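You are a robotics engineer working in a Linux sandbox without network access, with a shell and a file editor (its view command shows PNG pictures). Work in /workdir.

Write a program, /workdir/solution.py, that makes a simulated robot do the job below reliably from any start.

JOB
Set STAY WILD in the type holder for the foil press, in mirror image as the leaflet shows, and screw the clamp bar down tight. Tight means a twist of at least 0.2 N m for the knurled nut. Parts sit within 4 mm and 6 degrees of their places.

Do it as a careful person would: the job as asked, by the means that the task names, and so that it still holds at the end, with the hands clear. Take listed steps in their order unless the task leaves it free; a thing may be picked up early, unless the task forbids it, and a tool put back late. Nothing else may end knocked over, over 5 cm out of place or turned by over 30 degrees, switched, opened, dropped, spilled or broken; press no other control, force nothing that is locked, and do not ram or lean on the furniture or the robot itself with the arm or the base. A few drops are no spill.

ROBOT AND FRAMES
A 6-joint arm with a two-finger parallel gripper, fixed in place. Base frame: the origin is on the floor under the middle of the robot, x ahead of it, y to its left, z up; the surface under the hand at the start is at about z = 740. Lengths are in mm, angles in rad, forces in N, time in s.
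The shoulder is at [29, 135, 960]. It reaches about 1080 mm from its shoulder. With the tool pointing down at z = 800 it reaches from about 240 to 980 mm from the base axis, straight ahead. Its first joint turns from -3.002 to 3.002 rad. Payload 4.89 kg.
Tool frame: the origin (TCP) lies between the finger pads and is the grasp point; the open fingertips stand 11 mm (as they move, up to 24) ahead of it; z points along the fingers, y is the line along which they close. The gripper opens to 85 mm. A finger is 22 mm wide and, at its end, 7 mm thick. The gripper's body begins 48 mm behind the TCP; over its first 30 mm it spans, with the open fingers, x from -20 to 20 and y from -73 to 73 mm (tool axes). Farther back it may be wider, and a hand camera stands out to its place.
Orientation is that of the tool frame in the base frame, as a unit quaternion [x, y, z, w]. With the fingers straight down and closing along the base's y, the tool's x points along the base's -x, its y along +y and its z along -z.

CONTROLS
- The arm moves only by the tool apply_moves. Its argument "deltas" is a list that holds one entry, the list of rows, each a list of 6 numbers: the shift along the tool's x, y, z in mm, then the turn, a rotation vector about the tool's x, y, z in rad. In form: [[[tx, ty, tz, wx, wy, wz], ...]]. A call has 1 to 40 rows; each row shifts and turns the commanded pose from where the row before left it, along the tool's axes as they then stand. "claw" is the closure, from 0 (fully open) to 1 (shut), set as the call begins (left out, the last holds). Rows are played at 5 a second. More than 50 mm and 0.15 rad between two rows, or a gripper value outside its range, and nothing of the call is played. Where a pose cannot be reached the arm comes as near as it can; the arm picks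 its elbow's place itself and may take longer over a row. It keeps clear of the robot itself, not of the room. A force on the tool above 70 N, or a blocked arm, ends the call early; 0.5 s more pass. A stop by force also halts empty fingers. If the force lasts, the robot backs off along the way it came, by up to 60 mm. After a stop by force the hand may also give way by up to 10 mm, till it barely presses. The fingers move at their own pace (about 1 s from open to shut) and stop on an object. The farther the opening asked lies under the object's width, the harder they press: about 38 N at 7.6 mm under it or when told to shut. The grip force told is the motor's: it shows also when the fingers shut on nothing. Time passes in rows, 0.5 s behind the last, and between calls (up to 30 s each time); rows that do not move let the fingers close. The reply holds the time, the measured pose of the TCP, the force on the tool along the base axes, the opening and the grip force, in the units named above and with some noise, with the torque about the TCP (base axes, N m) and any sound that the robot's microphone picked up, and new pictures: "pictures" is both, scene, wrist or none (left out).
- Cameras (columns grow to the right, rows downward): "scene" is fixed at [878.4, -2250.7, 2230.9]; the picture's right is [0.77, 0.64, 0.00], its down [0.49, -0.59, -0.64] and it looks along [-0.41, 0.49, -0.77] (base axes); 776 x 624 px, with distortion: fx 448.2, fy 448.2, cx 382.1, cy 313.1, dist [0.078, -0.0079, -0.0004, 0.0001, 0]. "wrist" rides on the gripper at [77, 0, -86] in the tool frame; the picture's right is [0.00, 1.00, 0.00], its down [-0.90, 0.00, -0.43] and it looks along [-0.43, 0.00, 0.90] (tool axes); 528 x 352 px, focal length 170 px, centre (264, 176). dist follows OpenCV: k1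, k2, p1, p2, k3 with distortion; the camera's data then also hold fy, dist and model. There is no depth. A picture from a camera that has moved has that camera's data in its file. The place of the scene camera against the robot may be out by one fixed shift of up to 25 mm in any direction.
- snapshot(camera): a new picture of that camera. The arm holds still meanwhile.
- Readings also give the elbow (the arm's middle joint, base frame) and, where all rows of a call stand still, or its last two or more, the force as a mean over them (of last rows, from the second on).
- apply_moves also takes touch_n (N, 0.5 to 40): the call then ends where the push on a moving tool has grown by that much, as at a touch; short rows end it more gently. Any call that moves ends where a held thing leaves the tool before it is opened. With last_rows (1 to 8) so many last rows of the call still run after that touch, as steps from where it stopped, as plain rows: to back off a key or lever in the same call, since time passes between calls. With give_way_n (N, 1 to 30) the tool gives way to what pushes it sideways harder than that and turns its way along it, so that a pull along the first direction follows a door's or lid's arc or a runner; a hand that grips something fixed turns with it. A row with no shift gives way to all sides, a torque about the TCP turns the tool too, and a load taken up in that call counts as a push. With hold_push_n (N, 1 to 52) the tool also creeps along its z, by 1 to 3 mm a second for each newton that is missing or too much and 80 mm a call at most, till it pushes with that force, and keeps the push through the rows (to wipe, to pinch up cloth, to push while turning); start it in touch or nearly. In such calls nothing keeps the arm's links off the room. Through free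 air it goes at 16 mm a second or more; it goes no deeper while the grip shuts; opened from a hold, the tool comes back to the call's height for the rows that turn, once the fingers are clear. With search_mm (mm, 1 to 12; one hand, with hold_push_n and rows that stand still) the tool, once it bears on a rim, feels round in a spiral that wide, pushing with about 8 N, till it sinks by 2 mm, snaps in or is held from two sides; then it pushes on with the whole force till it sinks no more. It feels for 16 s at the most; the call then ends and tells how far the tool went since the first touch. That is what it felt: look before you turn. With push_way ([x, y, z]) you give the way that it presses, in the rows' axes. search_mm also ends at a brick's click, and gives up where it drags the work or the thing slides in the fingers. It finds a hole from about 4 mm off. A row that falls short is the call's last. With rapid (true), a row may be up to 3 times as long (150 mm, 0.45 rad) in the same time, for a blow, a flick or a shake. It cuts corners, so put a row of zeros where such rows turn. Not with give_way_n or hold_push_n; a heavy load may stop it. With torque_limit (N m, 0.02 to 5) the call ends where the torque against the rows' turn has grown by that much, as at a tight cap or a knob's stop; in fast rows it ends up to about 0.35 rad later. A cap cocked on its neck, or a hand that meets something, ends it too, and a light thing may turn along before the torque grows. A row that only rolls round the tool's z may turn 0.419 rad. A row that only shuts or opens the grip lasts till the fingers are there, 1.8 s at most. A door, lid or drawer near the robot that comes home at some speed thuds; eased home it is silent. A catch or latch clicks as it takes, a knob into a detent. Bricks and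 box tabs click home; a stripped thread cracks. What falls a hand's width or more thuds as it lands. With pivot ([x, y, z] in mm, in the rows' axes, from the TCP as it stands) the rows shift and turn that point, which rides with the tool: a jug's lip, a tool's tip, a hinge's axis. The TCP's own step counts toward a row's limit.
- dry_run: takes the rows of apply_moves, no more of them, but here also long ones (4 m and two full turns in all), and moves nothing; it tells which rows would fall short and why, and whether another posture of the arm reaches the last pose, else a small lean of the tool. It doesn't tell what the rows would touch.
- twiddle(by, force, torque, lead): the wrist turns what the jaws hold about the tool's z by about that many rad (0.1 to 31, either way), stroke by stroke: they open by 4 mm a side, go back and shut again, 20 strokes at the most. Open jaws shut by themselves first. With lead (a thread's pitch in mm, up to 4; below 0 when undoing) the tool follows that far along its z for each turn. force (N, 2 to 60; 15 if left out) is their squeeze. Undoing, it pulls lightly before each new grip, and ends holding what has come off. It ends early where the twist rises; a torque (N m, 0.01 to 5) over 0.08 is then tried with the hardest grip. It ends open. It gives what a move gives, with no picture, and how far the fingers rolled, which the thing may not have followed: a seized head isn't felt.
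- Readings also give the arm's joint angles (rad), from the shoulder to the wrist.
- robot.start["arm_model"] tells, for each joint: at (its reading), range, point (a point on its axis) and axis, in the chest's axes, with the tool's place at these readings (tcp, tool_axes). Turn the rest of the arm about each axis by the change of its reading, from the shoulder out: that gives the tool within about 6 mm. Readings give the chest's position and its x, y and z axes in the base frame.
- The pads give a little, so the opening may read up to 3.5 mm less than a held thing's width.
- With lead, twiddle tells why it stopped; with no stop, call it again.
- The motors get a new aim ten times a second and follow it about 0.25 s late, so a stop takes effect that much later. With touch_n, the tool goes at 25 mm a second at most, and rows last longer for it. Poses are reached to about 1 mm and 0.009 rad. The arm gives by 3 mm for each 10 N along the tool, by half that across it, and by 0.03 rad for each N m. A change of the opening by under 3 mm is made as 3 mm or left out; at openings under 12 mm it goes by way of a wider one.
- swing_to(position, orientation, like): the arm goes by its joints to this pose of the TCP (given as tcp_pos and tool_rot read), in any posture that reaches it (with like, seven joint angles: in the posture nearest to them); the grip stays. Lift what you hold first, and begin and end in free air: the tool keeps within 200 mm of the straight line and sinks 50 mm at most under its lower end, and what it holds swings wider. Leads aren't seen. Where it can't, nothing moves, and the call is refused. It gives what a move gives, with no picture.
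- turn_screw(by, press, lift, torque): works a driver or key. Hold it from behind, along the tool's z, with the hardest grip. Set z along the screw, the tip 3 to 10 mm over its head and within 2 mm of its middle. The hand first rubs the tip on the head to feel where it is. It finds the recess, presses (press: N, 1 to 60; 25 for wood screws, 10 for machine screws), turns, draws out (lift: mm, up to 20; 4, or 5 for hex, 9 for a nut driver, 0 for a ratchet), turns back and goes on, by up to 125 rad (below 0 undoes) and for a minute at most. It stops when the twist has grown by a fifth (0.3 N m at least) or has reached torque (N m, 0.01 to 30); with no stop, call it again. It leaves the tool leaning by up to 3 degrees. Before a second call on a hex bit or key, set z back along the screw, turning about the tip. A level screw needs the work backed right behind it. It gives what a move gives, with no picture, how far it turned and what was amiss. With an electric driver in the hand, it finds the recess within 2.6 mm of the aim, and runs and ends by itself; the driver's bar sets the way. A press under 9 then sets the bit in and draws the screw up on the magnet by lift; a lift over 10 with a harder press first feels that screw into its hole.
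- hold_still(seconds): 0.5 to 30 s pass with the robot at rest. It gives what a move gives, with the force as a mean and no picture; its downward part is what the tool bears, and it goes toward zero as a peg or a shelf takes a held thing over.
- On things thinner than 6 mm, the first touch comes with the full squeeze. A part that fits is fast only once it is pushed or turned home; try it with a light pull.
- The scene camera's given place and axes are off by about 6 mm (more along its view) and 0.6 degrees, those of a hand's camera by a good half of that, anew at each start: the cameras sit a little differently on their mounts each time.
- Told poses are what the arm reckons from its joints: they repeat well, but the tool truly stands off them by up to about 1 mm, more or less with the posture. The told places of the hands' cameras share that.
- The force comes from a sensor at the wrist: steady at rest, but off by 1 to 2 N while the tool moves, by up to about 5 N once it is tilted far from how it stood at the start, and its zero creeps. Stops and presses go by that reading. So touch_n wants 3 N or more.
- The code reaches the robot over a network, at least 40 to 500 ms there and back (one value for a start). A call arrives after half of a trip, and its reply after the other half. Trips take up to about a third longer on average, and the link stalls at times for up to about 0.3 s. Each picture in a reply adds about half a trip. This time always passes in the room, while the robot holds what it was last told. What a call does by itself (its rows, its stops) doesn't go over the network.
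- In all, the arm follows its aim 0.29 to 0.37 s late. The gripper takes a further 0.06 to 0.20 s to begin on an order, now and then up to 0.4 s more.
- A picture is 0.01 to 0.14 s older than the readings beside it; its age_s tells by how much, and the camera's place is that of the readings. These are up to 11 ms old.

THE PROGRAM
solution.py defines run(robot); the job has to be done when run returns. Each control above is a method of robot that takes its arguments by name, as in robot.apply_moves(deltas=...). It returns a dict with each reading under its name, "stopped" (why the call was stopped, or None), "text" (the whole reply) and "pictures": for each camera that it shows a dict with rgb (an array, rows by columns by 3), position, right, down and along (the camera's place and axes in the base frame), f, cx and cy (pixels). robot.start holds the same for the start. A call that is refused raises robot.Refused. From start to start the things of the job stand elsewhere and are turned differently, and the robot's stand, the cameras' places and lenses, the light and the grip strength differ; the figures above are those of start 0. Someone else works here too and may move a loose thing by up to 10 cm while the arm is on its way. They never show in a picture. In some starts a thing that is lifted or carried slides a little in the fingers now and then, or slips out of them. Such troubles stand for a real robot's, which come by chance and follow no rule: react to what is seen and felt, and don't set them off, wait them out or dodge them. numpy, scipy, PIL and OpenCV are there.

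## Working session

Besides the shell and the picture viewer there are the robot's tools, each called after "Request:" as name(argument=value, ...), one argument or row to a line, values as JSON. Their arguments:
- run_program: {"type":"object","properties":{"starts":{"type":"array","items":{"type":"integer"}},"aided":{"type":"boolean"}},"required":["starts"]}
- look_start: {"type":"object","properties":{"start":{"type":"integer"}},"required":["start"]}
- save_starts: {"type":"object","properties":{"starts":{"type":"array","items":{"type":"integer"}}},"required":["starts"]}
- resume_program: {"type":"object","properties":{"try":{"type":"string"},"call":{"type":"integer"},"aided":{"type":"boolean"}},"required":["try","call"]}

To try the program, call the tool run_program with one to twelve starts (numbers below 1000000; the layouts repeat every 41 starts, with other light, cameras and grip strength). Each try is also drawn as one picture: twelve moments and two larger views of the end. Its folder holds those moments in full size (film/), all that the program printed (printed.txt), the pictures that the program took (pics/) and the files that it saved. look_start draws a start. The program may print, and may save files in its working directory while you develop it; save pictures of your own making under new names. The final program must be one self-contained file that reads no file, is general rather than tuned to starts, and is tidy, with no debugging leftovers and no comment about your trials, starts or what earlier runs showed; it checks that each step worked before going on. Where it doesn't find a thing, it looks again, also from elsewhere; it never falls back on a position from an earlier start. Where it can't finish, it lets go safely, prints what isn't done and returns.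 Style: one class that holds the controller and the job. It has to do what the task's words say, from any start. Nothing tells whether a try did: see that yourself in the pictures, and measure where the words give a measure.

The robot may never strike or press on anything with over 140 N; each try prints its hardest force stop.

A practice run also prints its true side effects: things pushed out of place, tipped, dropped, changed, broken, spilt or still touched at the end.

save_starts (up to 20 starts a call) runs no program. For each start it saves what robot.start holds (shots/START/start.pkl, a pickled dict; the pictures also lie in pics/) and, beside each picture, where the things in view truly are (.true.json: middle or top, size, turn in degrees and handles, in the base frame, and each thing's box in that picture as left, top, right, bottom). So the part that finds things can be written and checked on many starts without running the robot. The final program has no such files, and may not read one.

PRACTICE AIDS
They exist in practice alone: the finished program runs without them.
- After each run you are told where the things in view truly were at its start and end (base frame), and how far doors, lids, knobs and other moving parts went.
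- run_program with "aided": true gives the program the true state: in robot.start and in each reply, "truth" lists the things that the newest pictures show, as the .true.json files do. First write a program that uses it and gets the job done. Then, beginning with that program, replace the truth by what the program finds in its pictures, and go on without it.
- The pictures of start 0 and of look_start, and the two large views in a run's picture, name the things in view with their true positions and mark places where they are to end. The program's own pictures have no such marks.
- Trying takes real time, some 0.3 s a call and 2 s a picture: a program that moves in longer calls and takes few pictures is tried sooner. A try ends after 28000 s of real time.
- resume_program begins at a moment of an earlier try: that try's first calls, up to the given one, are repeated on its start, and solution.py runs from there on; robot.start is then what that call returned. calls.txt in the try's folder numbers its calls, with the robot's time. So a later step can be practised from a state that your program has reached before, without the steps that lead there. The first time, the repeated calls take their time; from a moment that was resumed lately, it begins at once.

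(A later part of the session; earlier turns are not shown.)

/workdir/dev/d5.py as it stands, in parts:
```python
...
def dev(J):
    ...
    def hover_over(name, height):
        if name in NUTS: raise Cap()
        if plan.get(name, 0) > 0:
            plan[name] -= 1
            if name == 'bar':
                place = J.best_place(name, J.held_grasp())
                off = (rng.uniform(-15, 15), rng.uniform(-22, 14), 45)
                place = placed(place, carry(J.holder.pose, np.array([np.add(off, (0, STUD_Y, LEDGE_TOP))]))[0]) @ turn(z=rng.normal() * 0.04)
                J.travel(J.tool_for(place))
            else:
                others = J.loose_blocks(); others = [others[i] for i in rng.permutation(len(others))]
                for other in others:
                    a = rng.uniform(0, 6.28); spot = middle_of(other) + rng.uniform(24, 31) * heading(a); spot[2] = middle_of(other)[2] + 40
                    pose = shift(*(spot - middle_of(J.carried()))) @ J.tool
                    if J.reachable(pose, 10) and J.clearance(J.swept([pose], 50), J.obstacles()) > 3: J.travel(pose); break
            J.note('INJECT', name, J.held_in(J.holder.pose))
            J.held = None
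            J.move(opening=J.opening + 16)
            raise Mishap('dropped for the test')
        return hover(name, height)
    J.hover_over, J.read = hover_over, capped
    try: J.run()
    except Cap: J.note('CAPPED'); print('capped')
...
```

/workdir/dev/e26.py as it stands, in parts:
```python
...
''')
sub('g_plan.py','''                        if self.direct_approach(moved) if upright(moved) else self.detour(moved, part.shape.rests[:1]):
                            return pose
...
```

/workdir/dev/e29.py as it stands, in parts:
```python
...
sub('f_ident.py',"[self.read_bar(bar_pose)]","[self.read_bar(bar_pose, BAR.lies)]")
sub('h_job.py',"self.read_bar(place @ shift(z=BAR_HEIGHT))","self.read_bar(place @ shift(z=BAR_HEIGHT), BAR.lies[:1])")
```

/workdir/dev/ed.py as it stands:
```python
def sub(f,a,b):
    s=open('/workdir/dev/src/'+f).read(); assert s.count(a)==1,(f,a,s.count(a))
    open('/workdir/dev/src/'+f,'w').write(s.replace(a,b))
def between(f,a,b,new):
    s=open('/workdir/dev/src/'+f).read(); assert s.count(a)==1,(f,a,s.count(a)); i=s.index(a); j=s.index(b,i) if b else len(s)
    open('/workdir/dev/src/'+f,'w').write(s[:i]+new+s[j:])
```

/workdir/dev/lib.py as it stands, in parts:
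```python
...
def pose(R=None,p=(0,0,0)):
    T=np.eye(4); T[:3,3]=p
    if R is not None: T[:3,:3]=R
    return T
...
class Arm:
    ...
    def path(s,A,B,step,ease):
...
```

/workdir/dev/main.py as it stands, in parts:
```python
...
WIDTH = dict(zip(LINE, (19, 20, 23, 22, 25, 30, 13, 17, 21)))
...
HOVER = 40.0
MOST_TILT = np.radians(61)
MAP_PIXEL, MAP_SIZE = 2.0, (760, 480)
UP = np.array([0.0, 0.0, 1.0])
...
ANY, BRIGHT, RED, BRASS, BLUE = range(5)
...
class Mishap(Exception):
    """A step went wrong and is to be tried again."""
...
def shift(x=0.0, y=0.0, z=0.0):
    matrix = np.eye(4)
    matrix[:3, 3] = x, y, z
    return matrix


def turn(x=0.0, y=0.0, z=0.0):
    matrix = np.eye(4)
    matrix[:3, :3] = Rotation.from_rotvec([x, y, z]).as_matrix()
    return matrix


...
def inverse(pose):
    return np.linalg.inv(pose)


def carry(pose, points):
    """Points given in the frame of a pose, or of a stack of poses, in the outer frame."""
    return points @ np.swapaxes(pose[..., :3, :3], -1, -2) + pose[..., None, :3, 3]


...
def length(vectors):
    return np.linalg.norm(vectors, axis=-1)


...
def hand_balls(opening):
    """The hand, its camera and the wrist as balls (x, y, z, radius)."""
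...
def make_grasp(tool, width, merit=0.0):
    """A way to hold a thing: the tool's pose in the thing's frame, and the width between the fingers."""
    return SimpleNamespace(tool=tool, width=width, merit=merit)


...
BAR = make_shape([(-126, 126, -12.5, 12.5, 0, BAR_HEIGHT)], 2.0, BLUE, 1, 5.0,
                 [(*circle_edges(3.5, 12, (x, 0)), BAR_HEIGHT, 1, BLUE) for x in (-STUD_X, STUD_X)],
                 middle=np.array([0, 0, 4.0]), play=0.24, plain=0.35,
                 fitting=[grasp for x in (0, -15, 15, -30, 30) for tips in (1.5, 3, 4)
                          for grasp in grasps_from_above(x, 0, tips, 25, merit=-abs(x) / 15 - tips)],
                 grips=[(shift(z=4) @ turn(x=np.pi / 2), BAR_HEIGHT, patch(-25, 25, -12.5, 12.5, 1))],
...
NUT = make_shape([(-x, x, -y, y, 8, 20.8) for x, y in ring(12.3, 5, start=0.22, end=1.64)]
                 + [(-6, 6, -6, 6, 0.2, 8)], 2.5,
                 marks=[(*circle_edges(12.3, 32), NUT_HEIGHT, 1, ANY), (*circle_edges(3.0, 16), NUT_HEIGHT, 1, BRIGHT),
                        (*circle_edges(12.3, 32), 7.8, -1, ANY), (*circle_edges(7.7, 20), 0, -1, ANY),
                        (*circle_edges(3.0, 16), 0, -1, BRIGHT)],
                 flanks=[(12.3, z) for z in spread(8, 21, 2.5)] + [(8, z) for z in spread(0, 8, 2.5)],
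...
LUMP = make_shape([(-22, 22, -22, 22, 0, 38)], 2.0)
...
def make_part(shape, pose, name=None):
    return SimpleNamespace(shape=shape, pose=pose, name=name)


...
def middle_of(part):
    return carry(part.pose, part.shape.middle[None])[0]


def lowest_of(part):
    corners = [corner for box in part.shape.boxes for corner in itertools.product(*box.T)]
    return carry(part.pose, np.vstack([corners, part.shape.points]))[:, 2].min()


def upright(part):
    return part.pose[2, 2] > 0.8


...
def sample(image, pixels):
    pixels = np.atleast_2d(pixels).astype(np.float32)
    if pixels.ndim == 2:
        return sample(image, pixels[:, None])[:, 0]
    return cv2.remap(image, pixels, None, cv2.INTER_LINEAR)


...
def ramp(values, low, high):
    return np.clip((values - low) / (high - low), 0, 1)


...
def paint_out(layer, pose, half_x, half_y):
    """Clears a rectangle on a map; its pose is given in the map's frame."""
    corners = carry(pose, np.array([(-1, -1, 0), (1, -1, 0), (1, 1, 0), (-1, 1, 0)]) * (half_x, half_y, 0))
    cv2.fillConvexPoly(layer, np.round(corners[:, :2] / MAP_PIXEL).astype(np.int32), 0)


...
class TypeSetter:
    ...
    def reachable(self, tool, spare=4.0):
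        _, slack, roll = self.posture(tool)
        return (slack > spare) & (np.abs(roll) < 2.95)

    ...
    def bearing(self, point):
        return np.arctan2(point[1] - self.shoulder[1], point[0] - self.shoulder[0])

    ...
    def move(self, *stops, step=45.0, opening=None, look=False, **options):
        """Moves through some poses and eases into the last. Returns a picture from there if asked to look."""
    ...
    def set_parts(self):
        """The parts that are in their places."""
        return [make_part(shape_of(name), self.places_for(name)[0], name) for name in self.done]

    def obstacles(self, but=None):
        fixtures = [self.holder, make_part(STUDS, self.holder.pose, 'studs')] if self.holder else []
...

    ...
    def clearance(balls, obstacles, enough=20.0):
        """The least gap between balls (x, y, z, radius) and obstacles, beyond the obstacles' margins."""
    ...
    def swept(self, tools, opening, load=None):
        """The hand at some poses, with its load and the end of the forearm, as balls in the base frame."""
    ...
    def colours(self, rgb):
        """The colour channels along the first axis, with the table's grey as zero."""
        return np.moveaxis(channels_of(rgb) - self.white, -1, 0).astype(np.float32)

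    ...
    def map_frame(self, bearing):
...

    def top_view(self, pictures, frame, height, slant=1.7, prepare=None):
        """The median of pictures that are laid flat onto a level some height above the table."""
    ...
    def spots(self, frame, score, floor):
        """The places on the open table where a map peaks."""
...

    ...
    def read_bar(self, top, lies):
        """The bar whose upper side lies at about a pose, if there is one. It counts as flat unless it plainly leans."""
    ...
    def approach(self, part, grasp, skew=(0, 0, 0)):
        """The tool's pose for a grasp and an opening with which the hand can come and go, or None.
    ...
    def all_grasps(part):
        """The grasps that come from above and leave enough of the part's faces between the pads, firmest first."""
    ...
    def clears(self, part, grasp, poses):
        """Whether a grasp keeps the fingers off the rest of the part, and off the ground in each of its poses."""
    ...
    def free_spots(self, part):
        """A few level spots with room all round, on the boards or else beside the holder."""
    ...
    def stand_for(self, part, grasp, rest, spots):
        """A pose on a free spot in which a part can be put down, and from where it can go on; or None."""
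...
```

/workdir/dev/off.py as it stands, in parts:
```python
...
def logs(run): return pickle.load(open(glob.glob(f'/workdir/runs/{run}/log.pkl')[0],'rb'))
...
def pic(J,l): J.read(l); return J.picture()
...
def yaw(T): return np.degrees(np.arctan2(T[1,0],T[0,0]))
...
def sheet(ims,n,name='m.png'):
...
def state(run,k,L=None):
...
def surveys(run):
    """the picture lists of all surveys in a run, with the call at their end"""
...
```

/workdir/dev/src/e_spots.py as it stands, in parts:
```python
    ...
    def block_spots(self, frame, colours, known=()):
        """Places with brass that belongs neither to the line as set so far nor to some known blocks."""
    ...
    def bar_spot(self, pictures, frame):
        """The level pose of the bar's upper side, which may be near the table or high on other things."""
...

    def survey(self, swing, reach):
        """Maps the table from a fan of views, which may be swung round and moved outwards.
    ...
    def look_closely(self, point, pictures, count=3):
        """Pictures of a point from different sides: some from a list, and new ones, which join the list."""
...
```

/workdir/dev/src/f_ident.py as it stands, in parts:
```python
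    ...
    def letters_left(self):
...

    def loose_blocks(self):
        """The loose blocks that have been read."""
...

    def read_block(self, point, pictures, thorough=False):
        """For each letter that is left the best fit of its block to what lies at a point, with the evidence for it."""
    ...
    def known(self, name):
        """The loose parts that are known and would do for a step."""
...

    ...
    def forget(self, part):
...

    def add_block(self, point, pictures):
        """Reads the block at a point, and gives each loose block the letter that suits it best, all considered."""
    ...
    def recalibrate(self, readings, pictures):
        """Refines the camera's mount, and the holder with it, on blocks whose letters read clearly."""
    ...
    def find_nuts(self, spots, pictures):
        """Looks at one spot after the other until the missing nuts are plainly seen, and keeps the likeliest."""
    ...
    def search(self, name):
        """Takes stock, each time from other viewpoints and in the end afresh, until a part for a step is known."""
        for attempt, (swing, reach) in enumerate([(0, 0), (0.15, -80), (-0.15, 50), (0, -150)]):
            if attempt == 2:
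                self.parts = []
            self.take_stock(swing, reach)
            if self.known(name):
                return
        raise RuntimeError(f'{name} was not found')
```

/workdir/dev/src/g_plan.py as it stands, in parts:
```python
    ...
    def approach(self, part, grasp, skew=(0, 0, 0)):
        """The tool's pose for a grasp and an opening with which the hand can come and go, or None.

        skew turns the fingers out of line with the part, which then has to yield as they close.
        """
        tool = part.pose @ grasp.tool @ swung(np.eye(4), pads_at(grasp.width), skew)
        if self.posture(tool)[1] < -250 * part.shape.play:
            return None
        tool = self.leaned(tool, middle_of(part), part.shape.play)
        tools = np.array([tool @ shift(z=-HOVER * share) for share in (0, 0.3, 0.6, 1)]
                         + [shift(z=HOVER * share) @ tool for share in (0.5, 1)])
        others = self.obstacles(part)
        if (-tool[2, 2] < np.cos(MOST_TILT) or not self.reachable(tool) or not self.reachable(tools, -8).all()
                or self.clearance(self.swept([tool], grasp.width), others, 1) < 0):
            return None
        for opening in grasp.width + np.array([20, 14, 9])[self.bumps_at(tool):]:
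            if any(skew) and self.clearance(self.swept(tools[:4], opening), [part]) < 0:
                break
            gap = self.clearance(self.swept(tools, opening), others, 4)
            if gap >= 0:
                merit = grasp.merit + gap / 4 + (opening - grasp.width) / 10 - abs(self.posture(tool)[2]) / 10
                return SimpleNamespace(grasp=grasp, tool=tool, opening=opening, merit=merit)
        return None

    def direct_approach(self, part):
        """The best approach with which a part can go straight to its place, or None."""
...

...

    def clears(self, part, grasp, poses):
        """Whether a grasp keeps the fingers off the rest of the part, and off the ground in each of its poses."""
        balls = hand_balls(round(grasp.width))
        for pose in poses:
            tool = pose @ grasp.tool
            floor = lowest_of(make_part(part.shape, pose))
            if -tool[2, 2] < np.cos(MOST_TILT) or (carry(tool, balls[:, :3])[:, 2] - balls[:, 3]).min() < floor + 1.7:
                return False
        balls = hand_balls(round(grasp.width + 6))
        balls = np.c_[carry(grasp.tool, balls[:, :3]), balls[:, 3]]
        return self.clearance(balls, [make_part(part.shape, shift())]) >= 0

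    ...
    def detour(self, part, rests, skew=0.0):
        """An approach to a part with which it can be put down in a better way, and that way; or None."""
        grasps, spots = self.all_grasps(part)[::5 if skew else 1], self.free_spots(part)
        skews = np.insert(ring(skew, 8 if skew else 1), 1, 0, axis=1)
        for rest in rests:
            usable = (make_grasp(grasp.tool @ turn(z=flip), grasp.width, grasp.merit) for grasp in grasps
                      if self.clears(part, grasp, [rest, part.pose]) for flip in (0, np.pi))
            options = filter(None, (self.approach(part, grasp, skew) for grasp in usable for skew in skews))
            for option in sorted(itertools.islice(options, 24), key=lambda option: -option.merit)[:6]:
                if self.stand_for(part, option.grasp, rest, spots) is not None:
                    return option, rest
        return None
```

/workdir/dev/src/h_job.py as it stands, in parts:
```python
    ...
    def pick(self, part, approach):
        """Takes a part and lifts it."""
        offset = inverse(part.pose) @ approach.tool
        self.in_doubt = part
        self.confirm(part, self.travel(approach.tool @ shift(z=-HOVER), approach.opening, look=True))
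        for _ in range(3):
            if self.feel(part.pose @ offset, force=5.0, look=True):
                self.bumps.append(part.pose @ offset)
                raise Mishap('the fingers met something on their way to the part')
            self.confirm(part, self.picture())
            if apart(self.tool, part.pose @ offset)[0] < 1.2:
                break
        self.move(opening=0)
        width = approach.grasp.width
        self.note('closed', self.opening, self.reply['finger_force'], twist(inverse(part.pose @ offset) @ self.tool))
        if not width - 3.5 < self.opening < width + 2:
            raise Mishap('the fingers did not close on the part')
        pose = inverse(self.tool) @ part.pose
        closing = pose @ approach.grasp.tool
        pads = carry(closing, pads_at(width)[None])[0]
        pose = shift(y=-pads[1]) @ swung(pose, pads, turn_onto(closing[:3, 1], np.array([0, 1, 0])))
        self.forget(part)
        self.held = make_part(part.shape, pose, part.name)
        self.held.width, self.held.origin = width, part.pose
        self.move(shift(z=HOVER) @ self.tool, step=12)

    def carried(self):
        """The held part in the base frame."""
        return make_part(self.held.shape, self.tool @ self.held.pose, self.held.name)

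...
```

```bash
cd /workdir/dev; awk '/INJECT W/{f=1} f' ../runs/020_start89/out.txt | grep -v "leaflet\|tote\|bar spot\| nut " | cut -c1-170 | head -24; cat > tr.py <<'E'
from off import *
L=logs(sys.argv[1]); prev=None
for k,l in enumerate(L):
    if k<int(sys.argv[3]): continue
    for t in l.get('truth') or []:
        if sys.argv[2] in t['name'] and 'board' not in t['name']:
            s=f"{t['centre']} yaw {t['yaw']} tilt {t['tilt']} {t['foot_top_z']}"
            if s!=prev and l['grip_width']>60: print(k,s); prev=s
E
python tr.py 020_start90 'clamp bar' 200
```

```text
 258  906.8 INJECT W [ 47.32 313.67  46.04]
 259  908.5 MISHAP W dropped for the test [658.1 304.3 821.2]
 280  985.5 block 3 [658.09 301.49 760.  ] W:-5/150
 282  993.9 block 5 [658.09 301.49 760.  ] W:-3/90 L:-4/90 D:-8/180
 282  993.9 block 3 [365.37 843.9  752.  ]
 284 1010.1 block 5 [365.37 843.9  752.  ]
 284 1010.1 stock D[211 666 759]/0 L[377 864 751]/0 nut[657 387 761]/0 nut[783 289 760]/0 bar[743 395 760]/0
 304 1090.7 block 3 [364.19 842.29 752.  ]
 307 1106.3 block 5 [364.19 842.29 752.  ]
 307 1106.3 block 3 [659.71 300.32 760.  ] W:1/32
 310 1122.0 block 5 [659.71 300.32 760.  ] W:-3/180 L:-8/180 D:-8/124
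 310 1122.0 stock D[211 666 759]/0 L[377 864 751]/0 nut[657 387 761]/0 nut[783 289 760]/0 bar[743 395 760]/0
 332 1210.6 block 3 [659.27 303.11 760.  ] W:-8/180
 334 1218.2 block 5 [659.27 303.11 760.  ] W:-3/124 I:-4/180 L:-8/180
 334 1218.2 block 3 [377.29 850.07 752.  ] L:38/0 I:9/0
 334 1218.2 block 3 [202.28 660.83 760.  ] D:56/0 L:25/0 I:-11/28
 349 1303.5 bar [742.84 395.07 756.23] [ 0. -0.] 0.84 0.55
 349 1303.5 stock L[377 864 751]/0 D[211 666 759]/0 nut[658 386 760]/0 nut[784 289 760]/0 bar[743 395 760]/0
 368 1377.5 block 3 [638.67 288.42 760.  ] W:-24/43
 371 1393.8 block 5 [638.67 288.42 760.  ] W:-3/180 L:-5/180 D:-12/90
 371 1393.8 block 3 [662.5  300.75 760.  ] W:-4/29
 371 1393.8 block 5 [662.5  300.75 760.  ] W:-3/180 D:-4/180 I:-9/180
 371 1393.8 block 3 [369.78 843.16 752.  ] L:45/0 I:14/0
 371 1393.8 stock D[211 666 759]/0 nut[658 386 760]/0 nut[784 289 760]/0 bar[743 395 760]/0 L[377 864 751]/0
211 [830.0, 327.0, 760.0] yaw -52.0 tilt 0 [756.0, 764.0]
291 [572.0, 448.0, 784.0] yaw 23.0 tilt 16 [776.0, 791.0]
314 [576.0, 441.0, 780.0] yaw 22.0 tilt 0 [776.0, 784.0]
340 [564.0, 455.0, 784.0] yaw 24.0 tilt 46 [772.0, 796.0]
363 [563.0, 455.0, 784.0] yaw 24.0 tilt 59 [771.0, 797.0]
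```

```bash
cd /workdir/dev; cat > f7.py <<'E'
from off import *
from collections import Counter
for run,k in (('020_start90',379),('020_start84',448),('020_start93',378)):
    L=logs(run); J,_=state(run,k,L); P=[pic(J,L[i]) for i in range(k-3,k+1) if L[i].get('pictures')]
    T=[t for i in range(k+1) for t in L[i].get('truth') or [] if t['name']=='clamp bar'][-1]
    it=iter([P[:2],P[2:]]); J.look_closely=lambda *a:next(it); J.note=lambda *a:None
    b=J.read_bar(shift(*np.add(T['centre'],(0,0,3)))@turn(z=np.radians(T['yaw'])),BAR.lies)
    J.parts=[p for p in J.parts if p.name!='bar']+[b]
    print(run,T['centre'],T['tilt'],'holder frame',carry(inverse(J.holder.pose),middle_of(b)[None])[0],(inverse(J.holder.pose)@b.pose)[:3,2],'yaw',yaw(J.holder.pose),'bearing',np.degrees(J.bearing(middle_of(b))))
    G=J.all_grasps(b)
    for rest in BAR.rests:
        U=[g for g in G if J.clears(b,g,[rest,b.pose])]
        U1=[g for g in G if J.clears(b,g,[rest])]
        A=[a for g in U[:60] for f in (0,np.pi) for a in [J.approach(b,make_grasp(g.tool@turn(z=f),g.width,g.merit))] if a]
        A1=[a for g in U1[:200:3] for f in (0,np.pi) for a in [J.approach(b,make_grasp(g.tool@turn(z=f),g.width,g.merit))] if a]
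        print('  rest',rest[2,1].round(2),len(G),'usable',len(U),len(U1),'approach',len(A),len(A1),'stand',[J.stand_for(b,a.grasp,rest,J.free_spots(b)) is not None for a in A[:3]])
    for g in (U or G)[:1]+G[len(G)//2:][:1]+G[-1:]:
        t=b.pose@g.tool
        print('    ',g.width,carry(inverse(J.holder.pose),t[None,:3,3]),J.reachable(t),J.reachable(t@turn(z=np.pi)),[(o.name,round(J.clearance(J.swept([t],g.width+9),[o],5),1)) for o in J.obstacles(b) if J.clearance(J.swept([t],g.width+9),[o],5)<1])
E
python f7.py
```

```text
020_start90 [563.0, 455.0, 784.0] 59 holder frame [-12.75  13.02  44.34] [ 0.   -0.86  0.51] yaw 24.113586953591028 bearing 42.08198590364894
  rest 0.0 3817 usable 0 20 approach 0 0 stand []
  rest 0.84 3817 usable 1816 1816 approach 120 128 stand [False, False, False]
  rest -0.84 3817 usable 0 0 approach 0 0 stand []
     8.0 [[-12.8   19.57  55.52]] True True []
     8.0 [[ 7.51 19.19 54.84]] True True []
     8.0 [[-30.11  28.56  70.92]] True True []
020_start84 [629.0, 512.0, 784.0] 163 holder frame [ 5.36  7.01 42.51] [-0. -0.  1.] yaw 15.182281580672306 bearing 41.963279945340695
  rest 0.0 30 usable 20 20 approach 40 14 stand [True, True, True]
  rest 0.84 30 usable 0 0 approach 0 0 stand []
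  rest -0.84 30 usable 0 0 approach 0 0 stand []
     25 [[ 5.32  7.01 63.66]] True True []
     25 [[-9.68  7.   65.13]] True True []
     25 [[35.32  7.03 66.22]] True True []
020_start93 [457.0, 558.0, 752.0] 90 holder frame [-1.99 57.42 12.74] [-0.    1.    0.01] yaw -74.27551418943486 bearing 54.568118201217
  rest 0.0 4327 usable 0 20 approach 0 0 stand []
  rest 0.84 4327 usable 1816 1816 approach 120 134 stand [False, False, False]
  rest -0.84 4327 usable 0 0 approach 0 0 stand []
     8.0 [[-1.95 57.3  25.7 ]] True True [('table', np.float64(-0.8)), ('holder', np.float64(0.5))]
     8.0 [[-10.58  57.23  32.64]] True True [('table', np.float64(-4.1)), ('holder', np.float64(0.4))]
     8.0 [[20.51 57.15 41.78]] True True []
```

```bash
cd /workdir/dev; cat > e30.py <<'E'
from ed import *
between('g_plan.py',"    def clears(","        balls = hand_balls(round(grasp.width + 6))",'''    def clears(self, part, grasp, stances):
        """Whether a grasp keeps the fingers off the rest of the part, and off the ground in some stances.

        A stance is a pose of the part, and how much wider than the part the fingers are.
        """
        for pose, extra in stances:
            tool, balls = pose @ grasp.tool, hand_balls(round(grasp.width + extra))
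            floor = lowest_of(make_part(part.shape, pose))
            if -tool[2, 2] < np.cos(MOST_TILT) or (carry(tool, balls[:, :3])[:, 2] - balls[:, 3]).min() < floor + 1.7:
                return False
''')
sub('g_plan.py','''            usable = (make_grasp(grasp.tool @ turn(z=flip), grasp.width, grasp.merit) for grasp in grasps
                      if self.clears(part, grasp, [rest, part.pose]) for flip in (0, np.pi))
''','''            stances = [(rest, 0), (rest, 14)] + ([] if skew else [(part.pose, 0)])
            usable = (make_grasp(grasp.tool @ turn(z=flip), grasp.width, grasp.merit) for grasp in grasps
                      if self.clears(part, grasp, stances) for flip in (0, np.pi))
''')
sub('g_plan.py',"return SimpleNamespace(grasp=grasp, tool=tool, opening=opening, merit=merit)","return SimpleNamespace(grasp=grasp, tool=tool, opening=opening, merit=merit, skew=length(skew))")
sub('h_job.py',"        if not width - 3.5 < self.opening < width + 2:","        if not width - 3.5 < self.opening < width + 2 + 20 * approach.skew:")
sub('h_job.py','''        self.move(shift(z=HOVER) @ self.tool, step=12)

''','''        self.move(shift(z=HOVER) @ self.tool, step=12)
        if self.opening > width + 2:
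            raise Mishap('the part sits askew between the fingers')

''')
E
python e30.py; python final.py; cat > f8.py <<'E'
from off import *
for run,k in (('020_start90',379),('020_start90',356),('020_start84',448),('020_start93',378),('019_start92',276)):
    L=logs(run); J,_=state(run,k,L); P=[pic(J,L[i]) for i in range(k-3,k+1) if L[i].get('pictures')]
    T=[t for i in range(k+1) for t in L[i].get('truth') or [] if t['name']=='clamp bar'][-1]
    it=iter([P[:2],P[2:]]); J.look_closely=lambda *a:next(it); J.note=lambda *a:None
    b=J.read_bar(shift(*np.add(T['centre'],(0,0,3)))@turn(z=np.radians(T['yaw'])),BAR.lies)
    J.parts=[p for p in J.parts if p.name!='bar']+[b]
    poses=[b.pose] if k!=448 else [b.pose@shift(z=4)@turn(x=r)@shift(z=-4) for r in (0.3,-0.3,0.45,-0.45,0.6,-0.6)]
    for pose in poses:
        b.pose=pose
        if k==448: b.pose=shift(z=776-lowest_of(b))@pose
        t=time.time(); a=J.direct_approach(b); out=[]
        for skew in (0,0.2,0.35):
            pl=J.detour(b,b.shape.rests[:1] if upright(b) else b.shape.rests,skew)
            out.append(pl and (pl[0].grasp.width,round(pl[0].merit,1),round(np.degrees(np.arccos(-pl[0].tool[2,2])))))
        print(run,k,round(np.degrees(np.arcsin(b.pose[2,1]))),'direct',bool(a),out,round(time.time()-t,1))
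E
python f8.py; awk '/INJECT A/{f=1} /INJECT Y/{f=0} f' ../runs/020_start87/out.txt | grep "MISHAP\|stock\|detour\|block \|confirm" | cut -c1-210 | head -40
```

```text
unused __init__
1732 lines
020_start90 379 60 direct False [(8.0, np.float64(1.8), 30), (8.0, np.float64(1.8), 22), (8.0, np.float64(1.8), 30)] 1.5
020_start90 356 47 direct False [(8.0, np.float64(1.6), 43), (8.0, np.float64(1.5), 36), (8.0, np.float64(1.5), 30)] 1.4
020_start84 448 17 direct True [(25, np.float64(-1.6), 17), (25, np.float64(-1.0), 9), (25, np.float64(-1.0), 4)] 1.6
020_start84 448 -17 direct True [(25, np.float64(-1.0), 17), (25, np.float64(-1.0), 17), (25, np.float64(-1.0), 17)] 1.6
020_start84 448 26 direct True [None, (25, np.float64(-1.1), 14), (25, np.float64(-1.0), 12)] 1.2
020_start84 448 -26 direct True [None, (25, np.float64(-1.0), 18), (25, np.float64(-1.0), 26)] 1.2
020_start84 448 34 direct False [None, (25, np.float64(-0.9), 23), (25, np.float64(-0.0), 14)] 1.7
020_start84 448 -34 direct True [None, (25, np.float64(-1.0), 26), (25, np.float64(-1.0), 20)] 1.5
020_start93 378 89 direct False [(8.0, np.float64(0.4), 1), (8.0, np.float64(1.0), 11), (8.0, np.float64(1.2), 21)] 3.2
019_start92 276 -32 direct True [None, (25, np.float64(-0.0), 24), (25, np.float64(-0.0), 18)] 1.5
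 121  457.6 MISHAP A dropped for the test [734.  383.5 822.8]
 145  549.3 block 3 [741.53 379.11 760.  ] A:18/90 D:11/90 Y:11/90
 147  558.7 block 5 [741.53 379.11 760.  ] A:13/90 D:9/90 Y:9/90
 147  558.7 block 3 [323.73 822.12 760.  ]
 149  580.8 block 5 [323.73 822.12 760.  ]
 149  580.8 block 3 [232.51 860.48 760.  ]
 150  584.4 block 5 [232.51 860.48 760.  ]
 150  584.4 stock L[430 838 758]/0 D[328 759 758]/0 *[343 836 758]/0 W[232 882 758]/0 Y[169 858 755]/25 nut[688 476 759]/0 nut[836 367 759]/0 bar[800 486 759]/0 A[744 380 759]/90
 150  584.4 detour A skew 0 2.69 43 23 0.0 0.0
 151  592.0 confirm A 0.63 0.0 55 [-0.   -1.25  0.06 -0.02 -0.   -0.  ]
 152  594.9 MISHAP A the fingers met something on their way to the part [744.7 382.9 793.5]
 176  687.4 block 3 [741.53 379.11 760.  ] A:16/90 D:9/90 Y:8/90
 178  697.1 block 5 [741.53 379.11 760.  ] A:9/90 D:7/90 Y:6/90
 178  697.1 block 3 [323.73 822.12 760.  ]
 180  721.2 block 5 [323.73 822.12 760.  ]
 180  721.2 block 3 [232.51 860.48 760.  ]
 181  725.0 block 5 [232.51 860.48 760.  ]
 181  725.0 stock L[430 838 758]/0 D[328 759 758]/0 *[343 836 758]/0 W[232 882 758]/0 Y[169 858 755]/25 nut[688 476 759]/0 nut[836 367 759]/0 bar[800 486 759]/0 A[745 380 759]/90
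 181  725.0 detour A skew 0 2.05 37 23 0.0 0.0
 182  732.4 confirm A 0.71 0.0 55 [-0.   -0.95 -0.02 -0.01 -0.   -0.  ]
 183  735.4 MISHAP A the fingers met something on their way to the part [744.6 381.3 794.5]
 207  826.0 block 3 [738.73 378.7  760.  ] A:13/90 D:6/90 Y:4/90
 209  835.3 block 5 [738.73 378.7  760.  ] A:7/90 D:2/90 Y:1/90
 209  835.3 block 3 [322.13 823.32 760.  ]
 211  856.0 block 5 [322.13 823.32 760.  ]
 211  856.0 block 3 [229.71 860.08 760.  ]
 212  859.7 block 5 [229.71 860.08 760.  ]
 212  859.7 stock L[430 838 758]/0 D[328 759 758]/0 *[343 836 758]/0 W[232 882 758]/0 Y[169 858 755]/25 nut[688 476 759]/0 nut[836 367 759]/0 bar[800 486 759]/0 A[745 380 758]/90
 212  859.7 detour A skew 0 1.5 32 23 0.0 0.0
 213  867.1 confirm A 0.65 0.0 55 [ 0.   -1.2   0.03 -0.03 -0.   -0.  ]
 214  869.9 MISHAP A the fingers met something on their way to the part [744.3 383.3 795. ]
 238  960.2 block 3 [741.53 379.11 760.  ] A:15/90 D:7/90 Y:6/90
 240  969.6 block 5 [741.53 379.11 760.  ] A:10/90 D:3/90 Y:3/90
 240  969.6 block 3 [323.33 824.92 760.  ]
 242  990.9 block 5 [323.33 824.92 760.  ]
 242  990.9 block 3 [232.51 860.48 760.  ]
 243  994.5 block 5 [232.51 860.48 760.  ]
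 243  994.5 stock L[430 838 758]/0 D[328 759 758]/0 *[343 836 758]/0 W[232 882 758]/0 Y[169 858 755]/25 nut[688 476 759]/0 nut[836 367 759]/0 bar[800 486 759]/0 A[744 380 759]/90
 243  994.5 detour A skew 0 1.34 56 36 0.0 0.0
 244 1004.2 confirm A 0.49 0.0 43 [-0.03 -0.11 -0.44  0.   -0.    0.  ]
```

```bash
cd /workdir/dev; cat > f9.py <<'E'
from off import *
import os
ims=[]
for run,idx in (('020_start87',2),('020_start89',4),('020_start84',3)):
    L,SV=surveys(run); k,J,P=SV[idx]; J0,_=state(run,k,L)
    frame=J.map_frame(J.bearing(J.holder.pose[:3,3])); top=J.top_view(P,frame,22); col=J.colours(top)
    brass=ramp(col[BRASS],0.5,0.75); b2=brass.copy(); top=top.copy()
    for p in J0.parts:
        if p.name in WIDTH:
            paint_out(b2,inverse(frame)@shift(*middle_of(p)),17,17)
            c=carry(inverse(frame),middle_of(p)[None])[0,:2]/2; cv2.circle(top,tuple(int(x) for x in c),1,(255,0,0),-1)
    g=cv2.GaussianBlur(b2,(0,0),3.5)
    print(run,k,[(s[:2].round().tolist(),round(float(sample(g,carry(inverse(frame),s[None])[:,:2]/2)[0]),2)) for s in J.spots(frame,g,0.3)])
    cut=lambda im:cv2.resize(im[150:610,120:340],None,fx=1.6,fy=1.6,interpolation=cv2.INTER_NEAREST)
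    ims+=[cut(top),cut(np.dstack([brass,b2,b2])*255)]
sheet(ims,6)
E
python f9.py
```

```text
020_start87 136 [([742.0, 379.0], 0.97), ([607.0, 620.0], 0.93), ([324.0, 822.0], 0.43), ([233.0, 860.0], 0.42)]
020_start89 274 [([658.0, 301.0], 0.96), ([418.0, 511.0], 0.92), ([462.0, 556.0], 0.9), ([365.0, 844.0], 0.33)]
020_start84 182 [([446.0, 809.0], 0.92), ([706.0, 514.0], 0.9), ([414.0, 749.0], 0.39)]
```

View /workdir/dev/m.png

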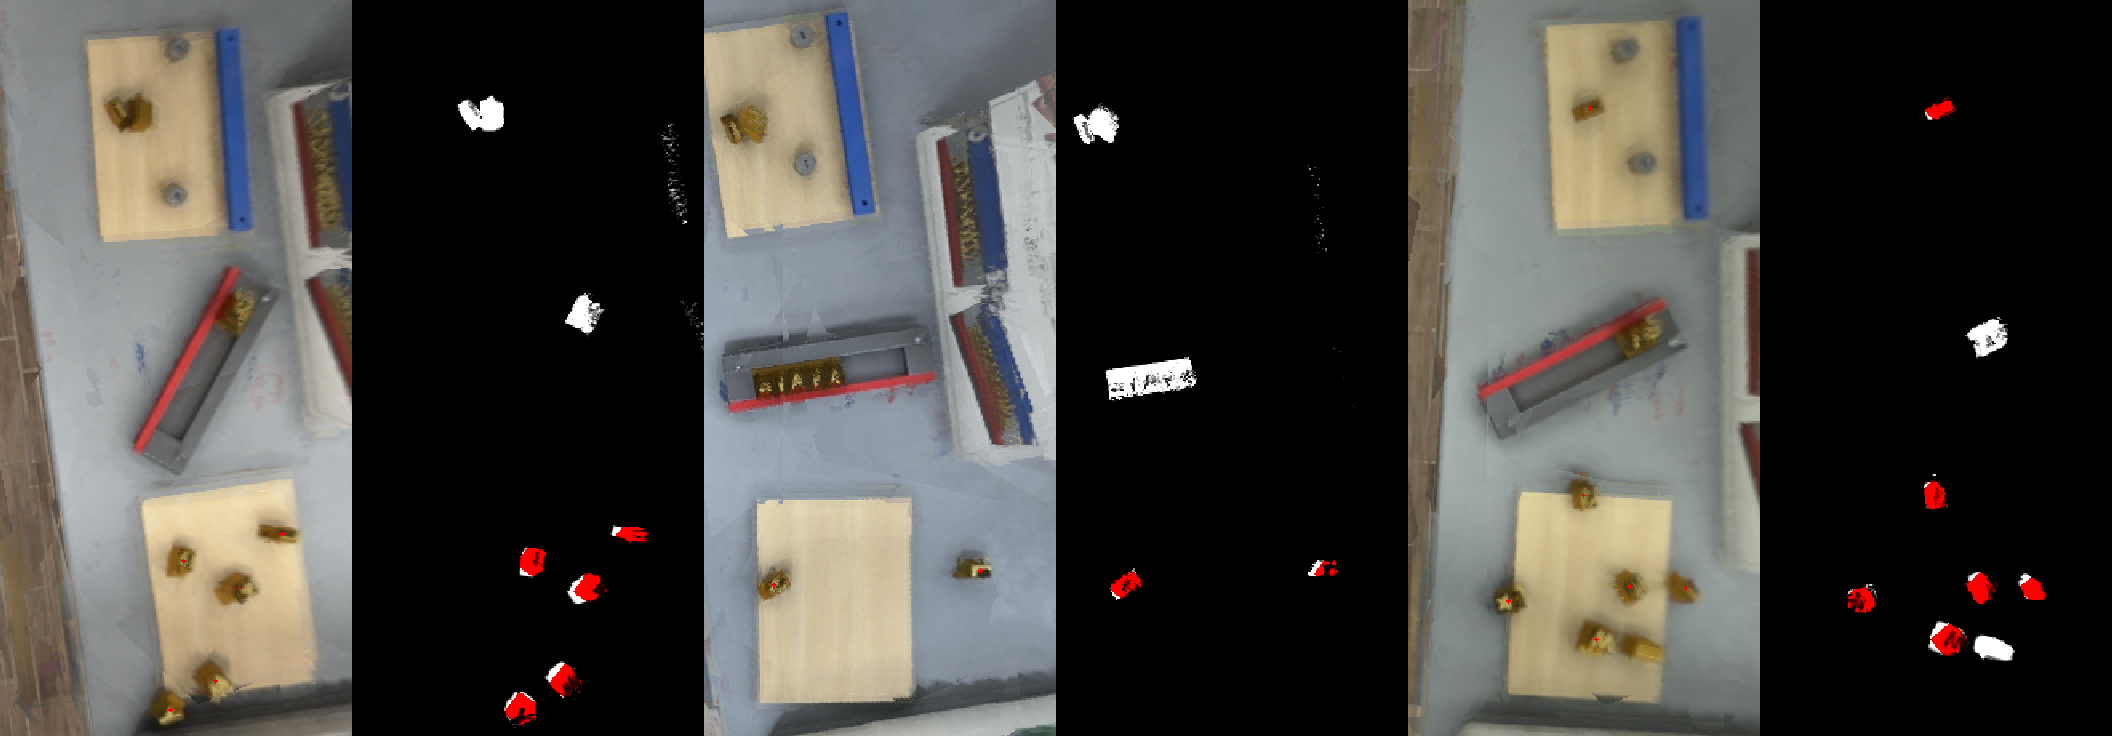

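```bash
cd /workdir/dev; cat > e31.py <<'E'
from ed import *
between('e_spots.py',"    def block_spots(","    def nut_spots(",'''    def brass_map(self, frame, colours, known=()):
        """A map of the brass that belongs neither to the line as set so far nor to some known blocks."""
        brass = ramp(colours[BRASS], 0.5, 0.75)
        for part in self.set_parts():
            if part.name in WIDTH:
                paint_out(brass, inverse(frame) @ part.pose, WIDTH[part.name] / 2 + 2, 24)
        for part in known:
            paint_out(brass, shift(*carry(inverse(frame), middle_of(part)[None])[0] - (4, 0, 0)), 20, 18)
        return cv2.GaussianBlur(brass, (0, 0), 3.5)

''')
between('f_ident.py',"    def take_stock(","        self.find_nuts(",'''    def find_blocks(self, spots, pictures):
        """Looks closely at some spots, and reads the blocks that lie there."""
        spots = sorted(spots, key=lambda spot: abs(self.bearing(spot) - self.bearing(self.tool[:3, 3])))
        views = [(spot + 12 * UP, self.look_closely(spot + 12 * UP, pictures)) for spot in spots]
        if len(views) > 4:
            self.recalibrate([self.read_block(*view) for view in views], pictures)
        for point, _ in views:
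            self.add_block(point, pictures)

    def take_stock(self, swing, reach):
        """Maps the table, forgets the loose parts that are gone, and looks closely at what is new."""
        overview, frame, colours = self.survey(swing, reach)
        brass, nut_spots = self.brass_map(frame, colours), self.nut_spots(overview, frame, colours)
        bar_pose = self.bar_spot(overview, frame)
        for part in self.parts:
            if part.name in WIDTH:
                there = sample(brass, carry(inverse(frame), middle_of(part)[None])[:, :2] / MAP_PIXEL)[0] > 0.2
            else:
                spots = [bar_pose[:3, 3]] if part.shape is BAR else nut_spots if part.shape is NUT else []
                there = any(length((middle_of(part) - spot)[:2]) < 22 for spot in spots)
            if not there:
                self.forget(part)
        pictures, tried = [], []
        # Of two blocks that touch, the second shows on the map once the first is known.
        while not all(self.known(letter) for letter in self.letters_left()):
            spots = self.spots(frame, self.brass_map(frame, colours, self.loose_blocks()), 0.3)
            spots = [spot for spot in spots if all(length(spot - other) > 12 for other in tried)]
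            if not spots:
                break
            tried += spots
            self.parts += [make_part(LUMP, shift(*spot)) for spot in spots + nut_spots[:2]]
            self.find_blocks(spots, pictures)
            self.parts = [part for part in self.parts if part.shape is not LUMP]
''')
E
python e31.py; python final.py; cat > f10.py <<'E'
from off import *
import os
from multiprocessing import Pool
def one(run):
    L,SV=surveys(run); out=[]
    for k,J,P in SV[1:5]:
        J0,_=state(run,k-1,L); known=[p for p in J0.parts if p.name in WIDTH]
        frame=J.map_frame(J.bearing(J.holder.pose[:3,3])); col=J.colours(J.top_view(P,frame,22))
        b=J.brass_map(frame,col); g=J.brass_map(frame,col,known)
        at=lambda m,p:round(float(sample(m,carry(inverse(frame),p[None])[:,:2]/2)[0]),2)
        if known: out.append(f'{run} {k} own min {min((at(b,middle_of(p)),p.name) for p in known)} new {[at(g,s) for s in J.spots(frame,g,0.2)]}')
    return out
with Pool(2) as p:
    for o in p.map(one,[os.path.basename(d) for d in sorted(glob.glob('/workdir/runs/020_start*'))]+['019_start91','019_start82','019_start85','018_start61']): print('\n'.join(o))
E
python f10.py
```

```text
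unused __init__
1744 lines
020_start84 63 own min (0.57, '*') new [0.95, 0.21]
020_start84 109 own min (0.56, '*') new [0.77, 0.21]
020_start84 182 own min (0.57, '*') new [0.92]
020_start84 267 own min (0.7, 'I') new [0.89]
020_start87 92 own min (0.56, 'W') new [0.82, 0.2]
020_start87 136 own min (0.53, 'W') new [0.92, 0.23, 0.22]
020_start87 167 own min (0.54, 'W') new [0.97, 0.23, 0.23]
020_start87 198 own min (0.54, 'W') new [0.98, 0.21, 0.2]
020_start89 72 own min (0.26, 'L') new [0.77]
020_start89 118 own min (0.27, 'L') new [0.92]
020_start89 218 own min (0.26, 'L') new [0.87]
020_start89 274 own min (0.25, 'L') new [0.86]
020_start90 100 own min (0.6, 'W') new [0.97]
020_start90 172 own min (0.61, 'I') new [0.87]
020_start90 223 own min (0.7, 'D') new [0.84]
020_start92 79 own min (0.02, 'A') new [0.8]
020_start92 100 own min (0.1, 'L') new []
020_start92 172 own min (0.05, 'L') new [0.39, 0.2]
020_start93 81 own min (0.2, 'L') new [0.95]
020_start93 146 own min (0.18, 'L') new [0.88, 0.21]
020_start93 212 own min (0.19, 'L') new [0.85, 0.21]
019_start91 96 own min (0.53, 'L') new [0.85]
019_start91 153 own min (0.51, 'L') new [0.79]
019_start91 177 own min (0.54, 'L') new [0.97]
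019_start91 234 own min (0.72, 'D') new [0.9]
019_start82 111 own min (0.45, 'I') new [0.84]
019_start85 76 own min (0.11, 'L') new [0.95, 0.25, 0.21]
018_start61 86 own min (0.39, 'W') new [0.75]
```

```bash
cd /workdir/dev; cat > e32.py <<'E'
from ed import *
sub('f_ident.py',"/ MAP_PIXEL)[0] > 0.2\n","/ MAP_PIXEL)[0] > 0.1\n")
sub('f_ident.py',"    def take_stock(self, swing, reach):","    def take_stock(self, swing, reach, least_brass):")
sub('f_ident.py',"self.loose_blocks()), 0.3)","self.loose_blocks()), least_brass)")
sub('f_ident.py','''        for attempt, (swing, reach) in enumerate([(0, 0), (0.15, -80), (-0.15, 50), (0, -150)]):
            if attempt == 2:
                self.parts = []
            self.take_stock(swing, reach)
''','''        for attempt, (swing, reach) in enumerate([(0, 0), (0.15, -80), (-0.15, 50), (0, -150)]):
            if attempt == 2:
                self.parts = []
            self.take_stock(swing, reach, least_brass=0.3 if attempt < 2 else 0.18)
''')
E
python e32.py; python final.py; sed -i 's/a = rng.uniform(0, 6.28); spot = middle_of(other) + rng.uniform(24, 31)/a = J.bearing(middle_of(other)) + rng.uniform(-1.7, 1.7); spot = middle_of(other) + rng.uniform(26, 33)/; s/^SALT, NBLOCK, NBAR, CAP = .*/SALT, NBLOCK, NBAR, CAP = 2, 3, 3, 3000/; s/if name in NUTS: raise Cap()/pass/' d5.py; sed -i 's/^    J.hover_over, J.read = hover_over, capped/    J.hover_over, J.read = hover_over, capped\n    install = J.install\n    def inst(name):\n        if name in NUTS: raise Cap()\n        install(name)\n    J.install = inst/' d5.py; ./build.sh d5.py
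```

```text
unused __init__
1744 lines
```

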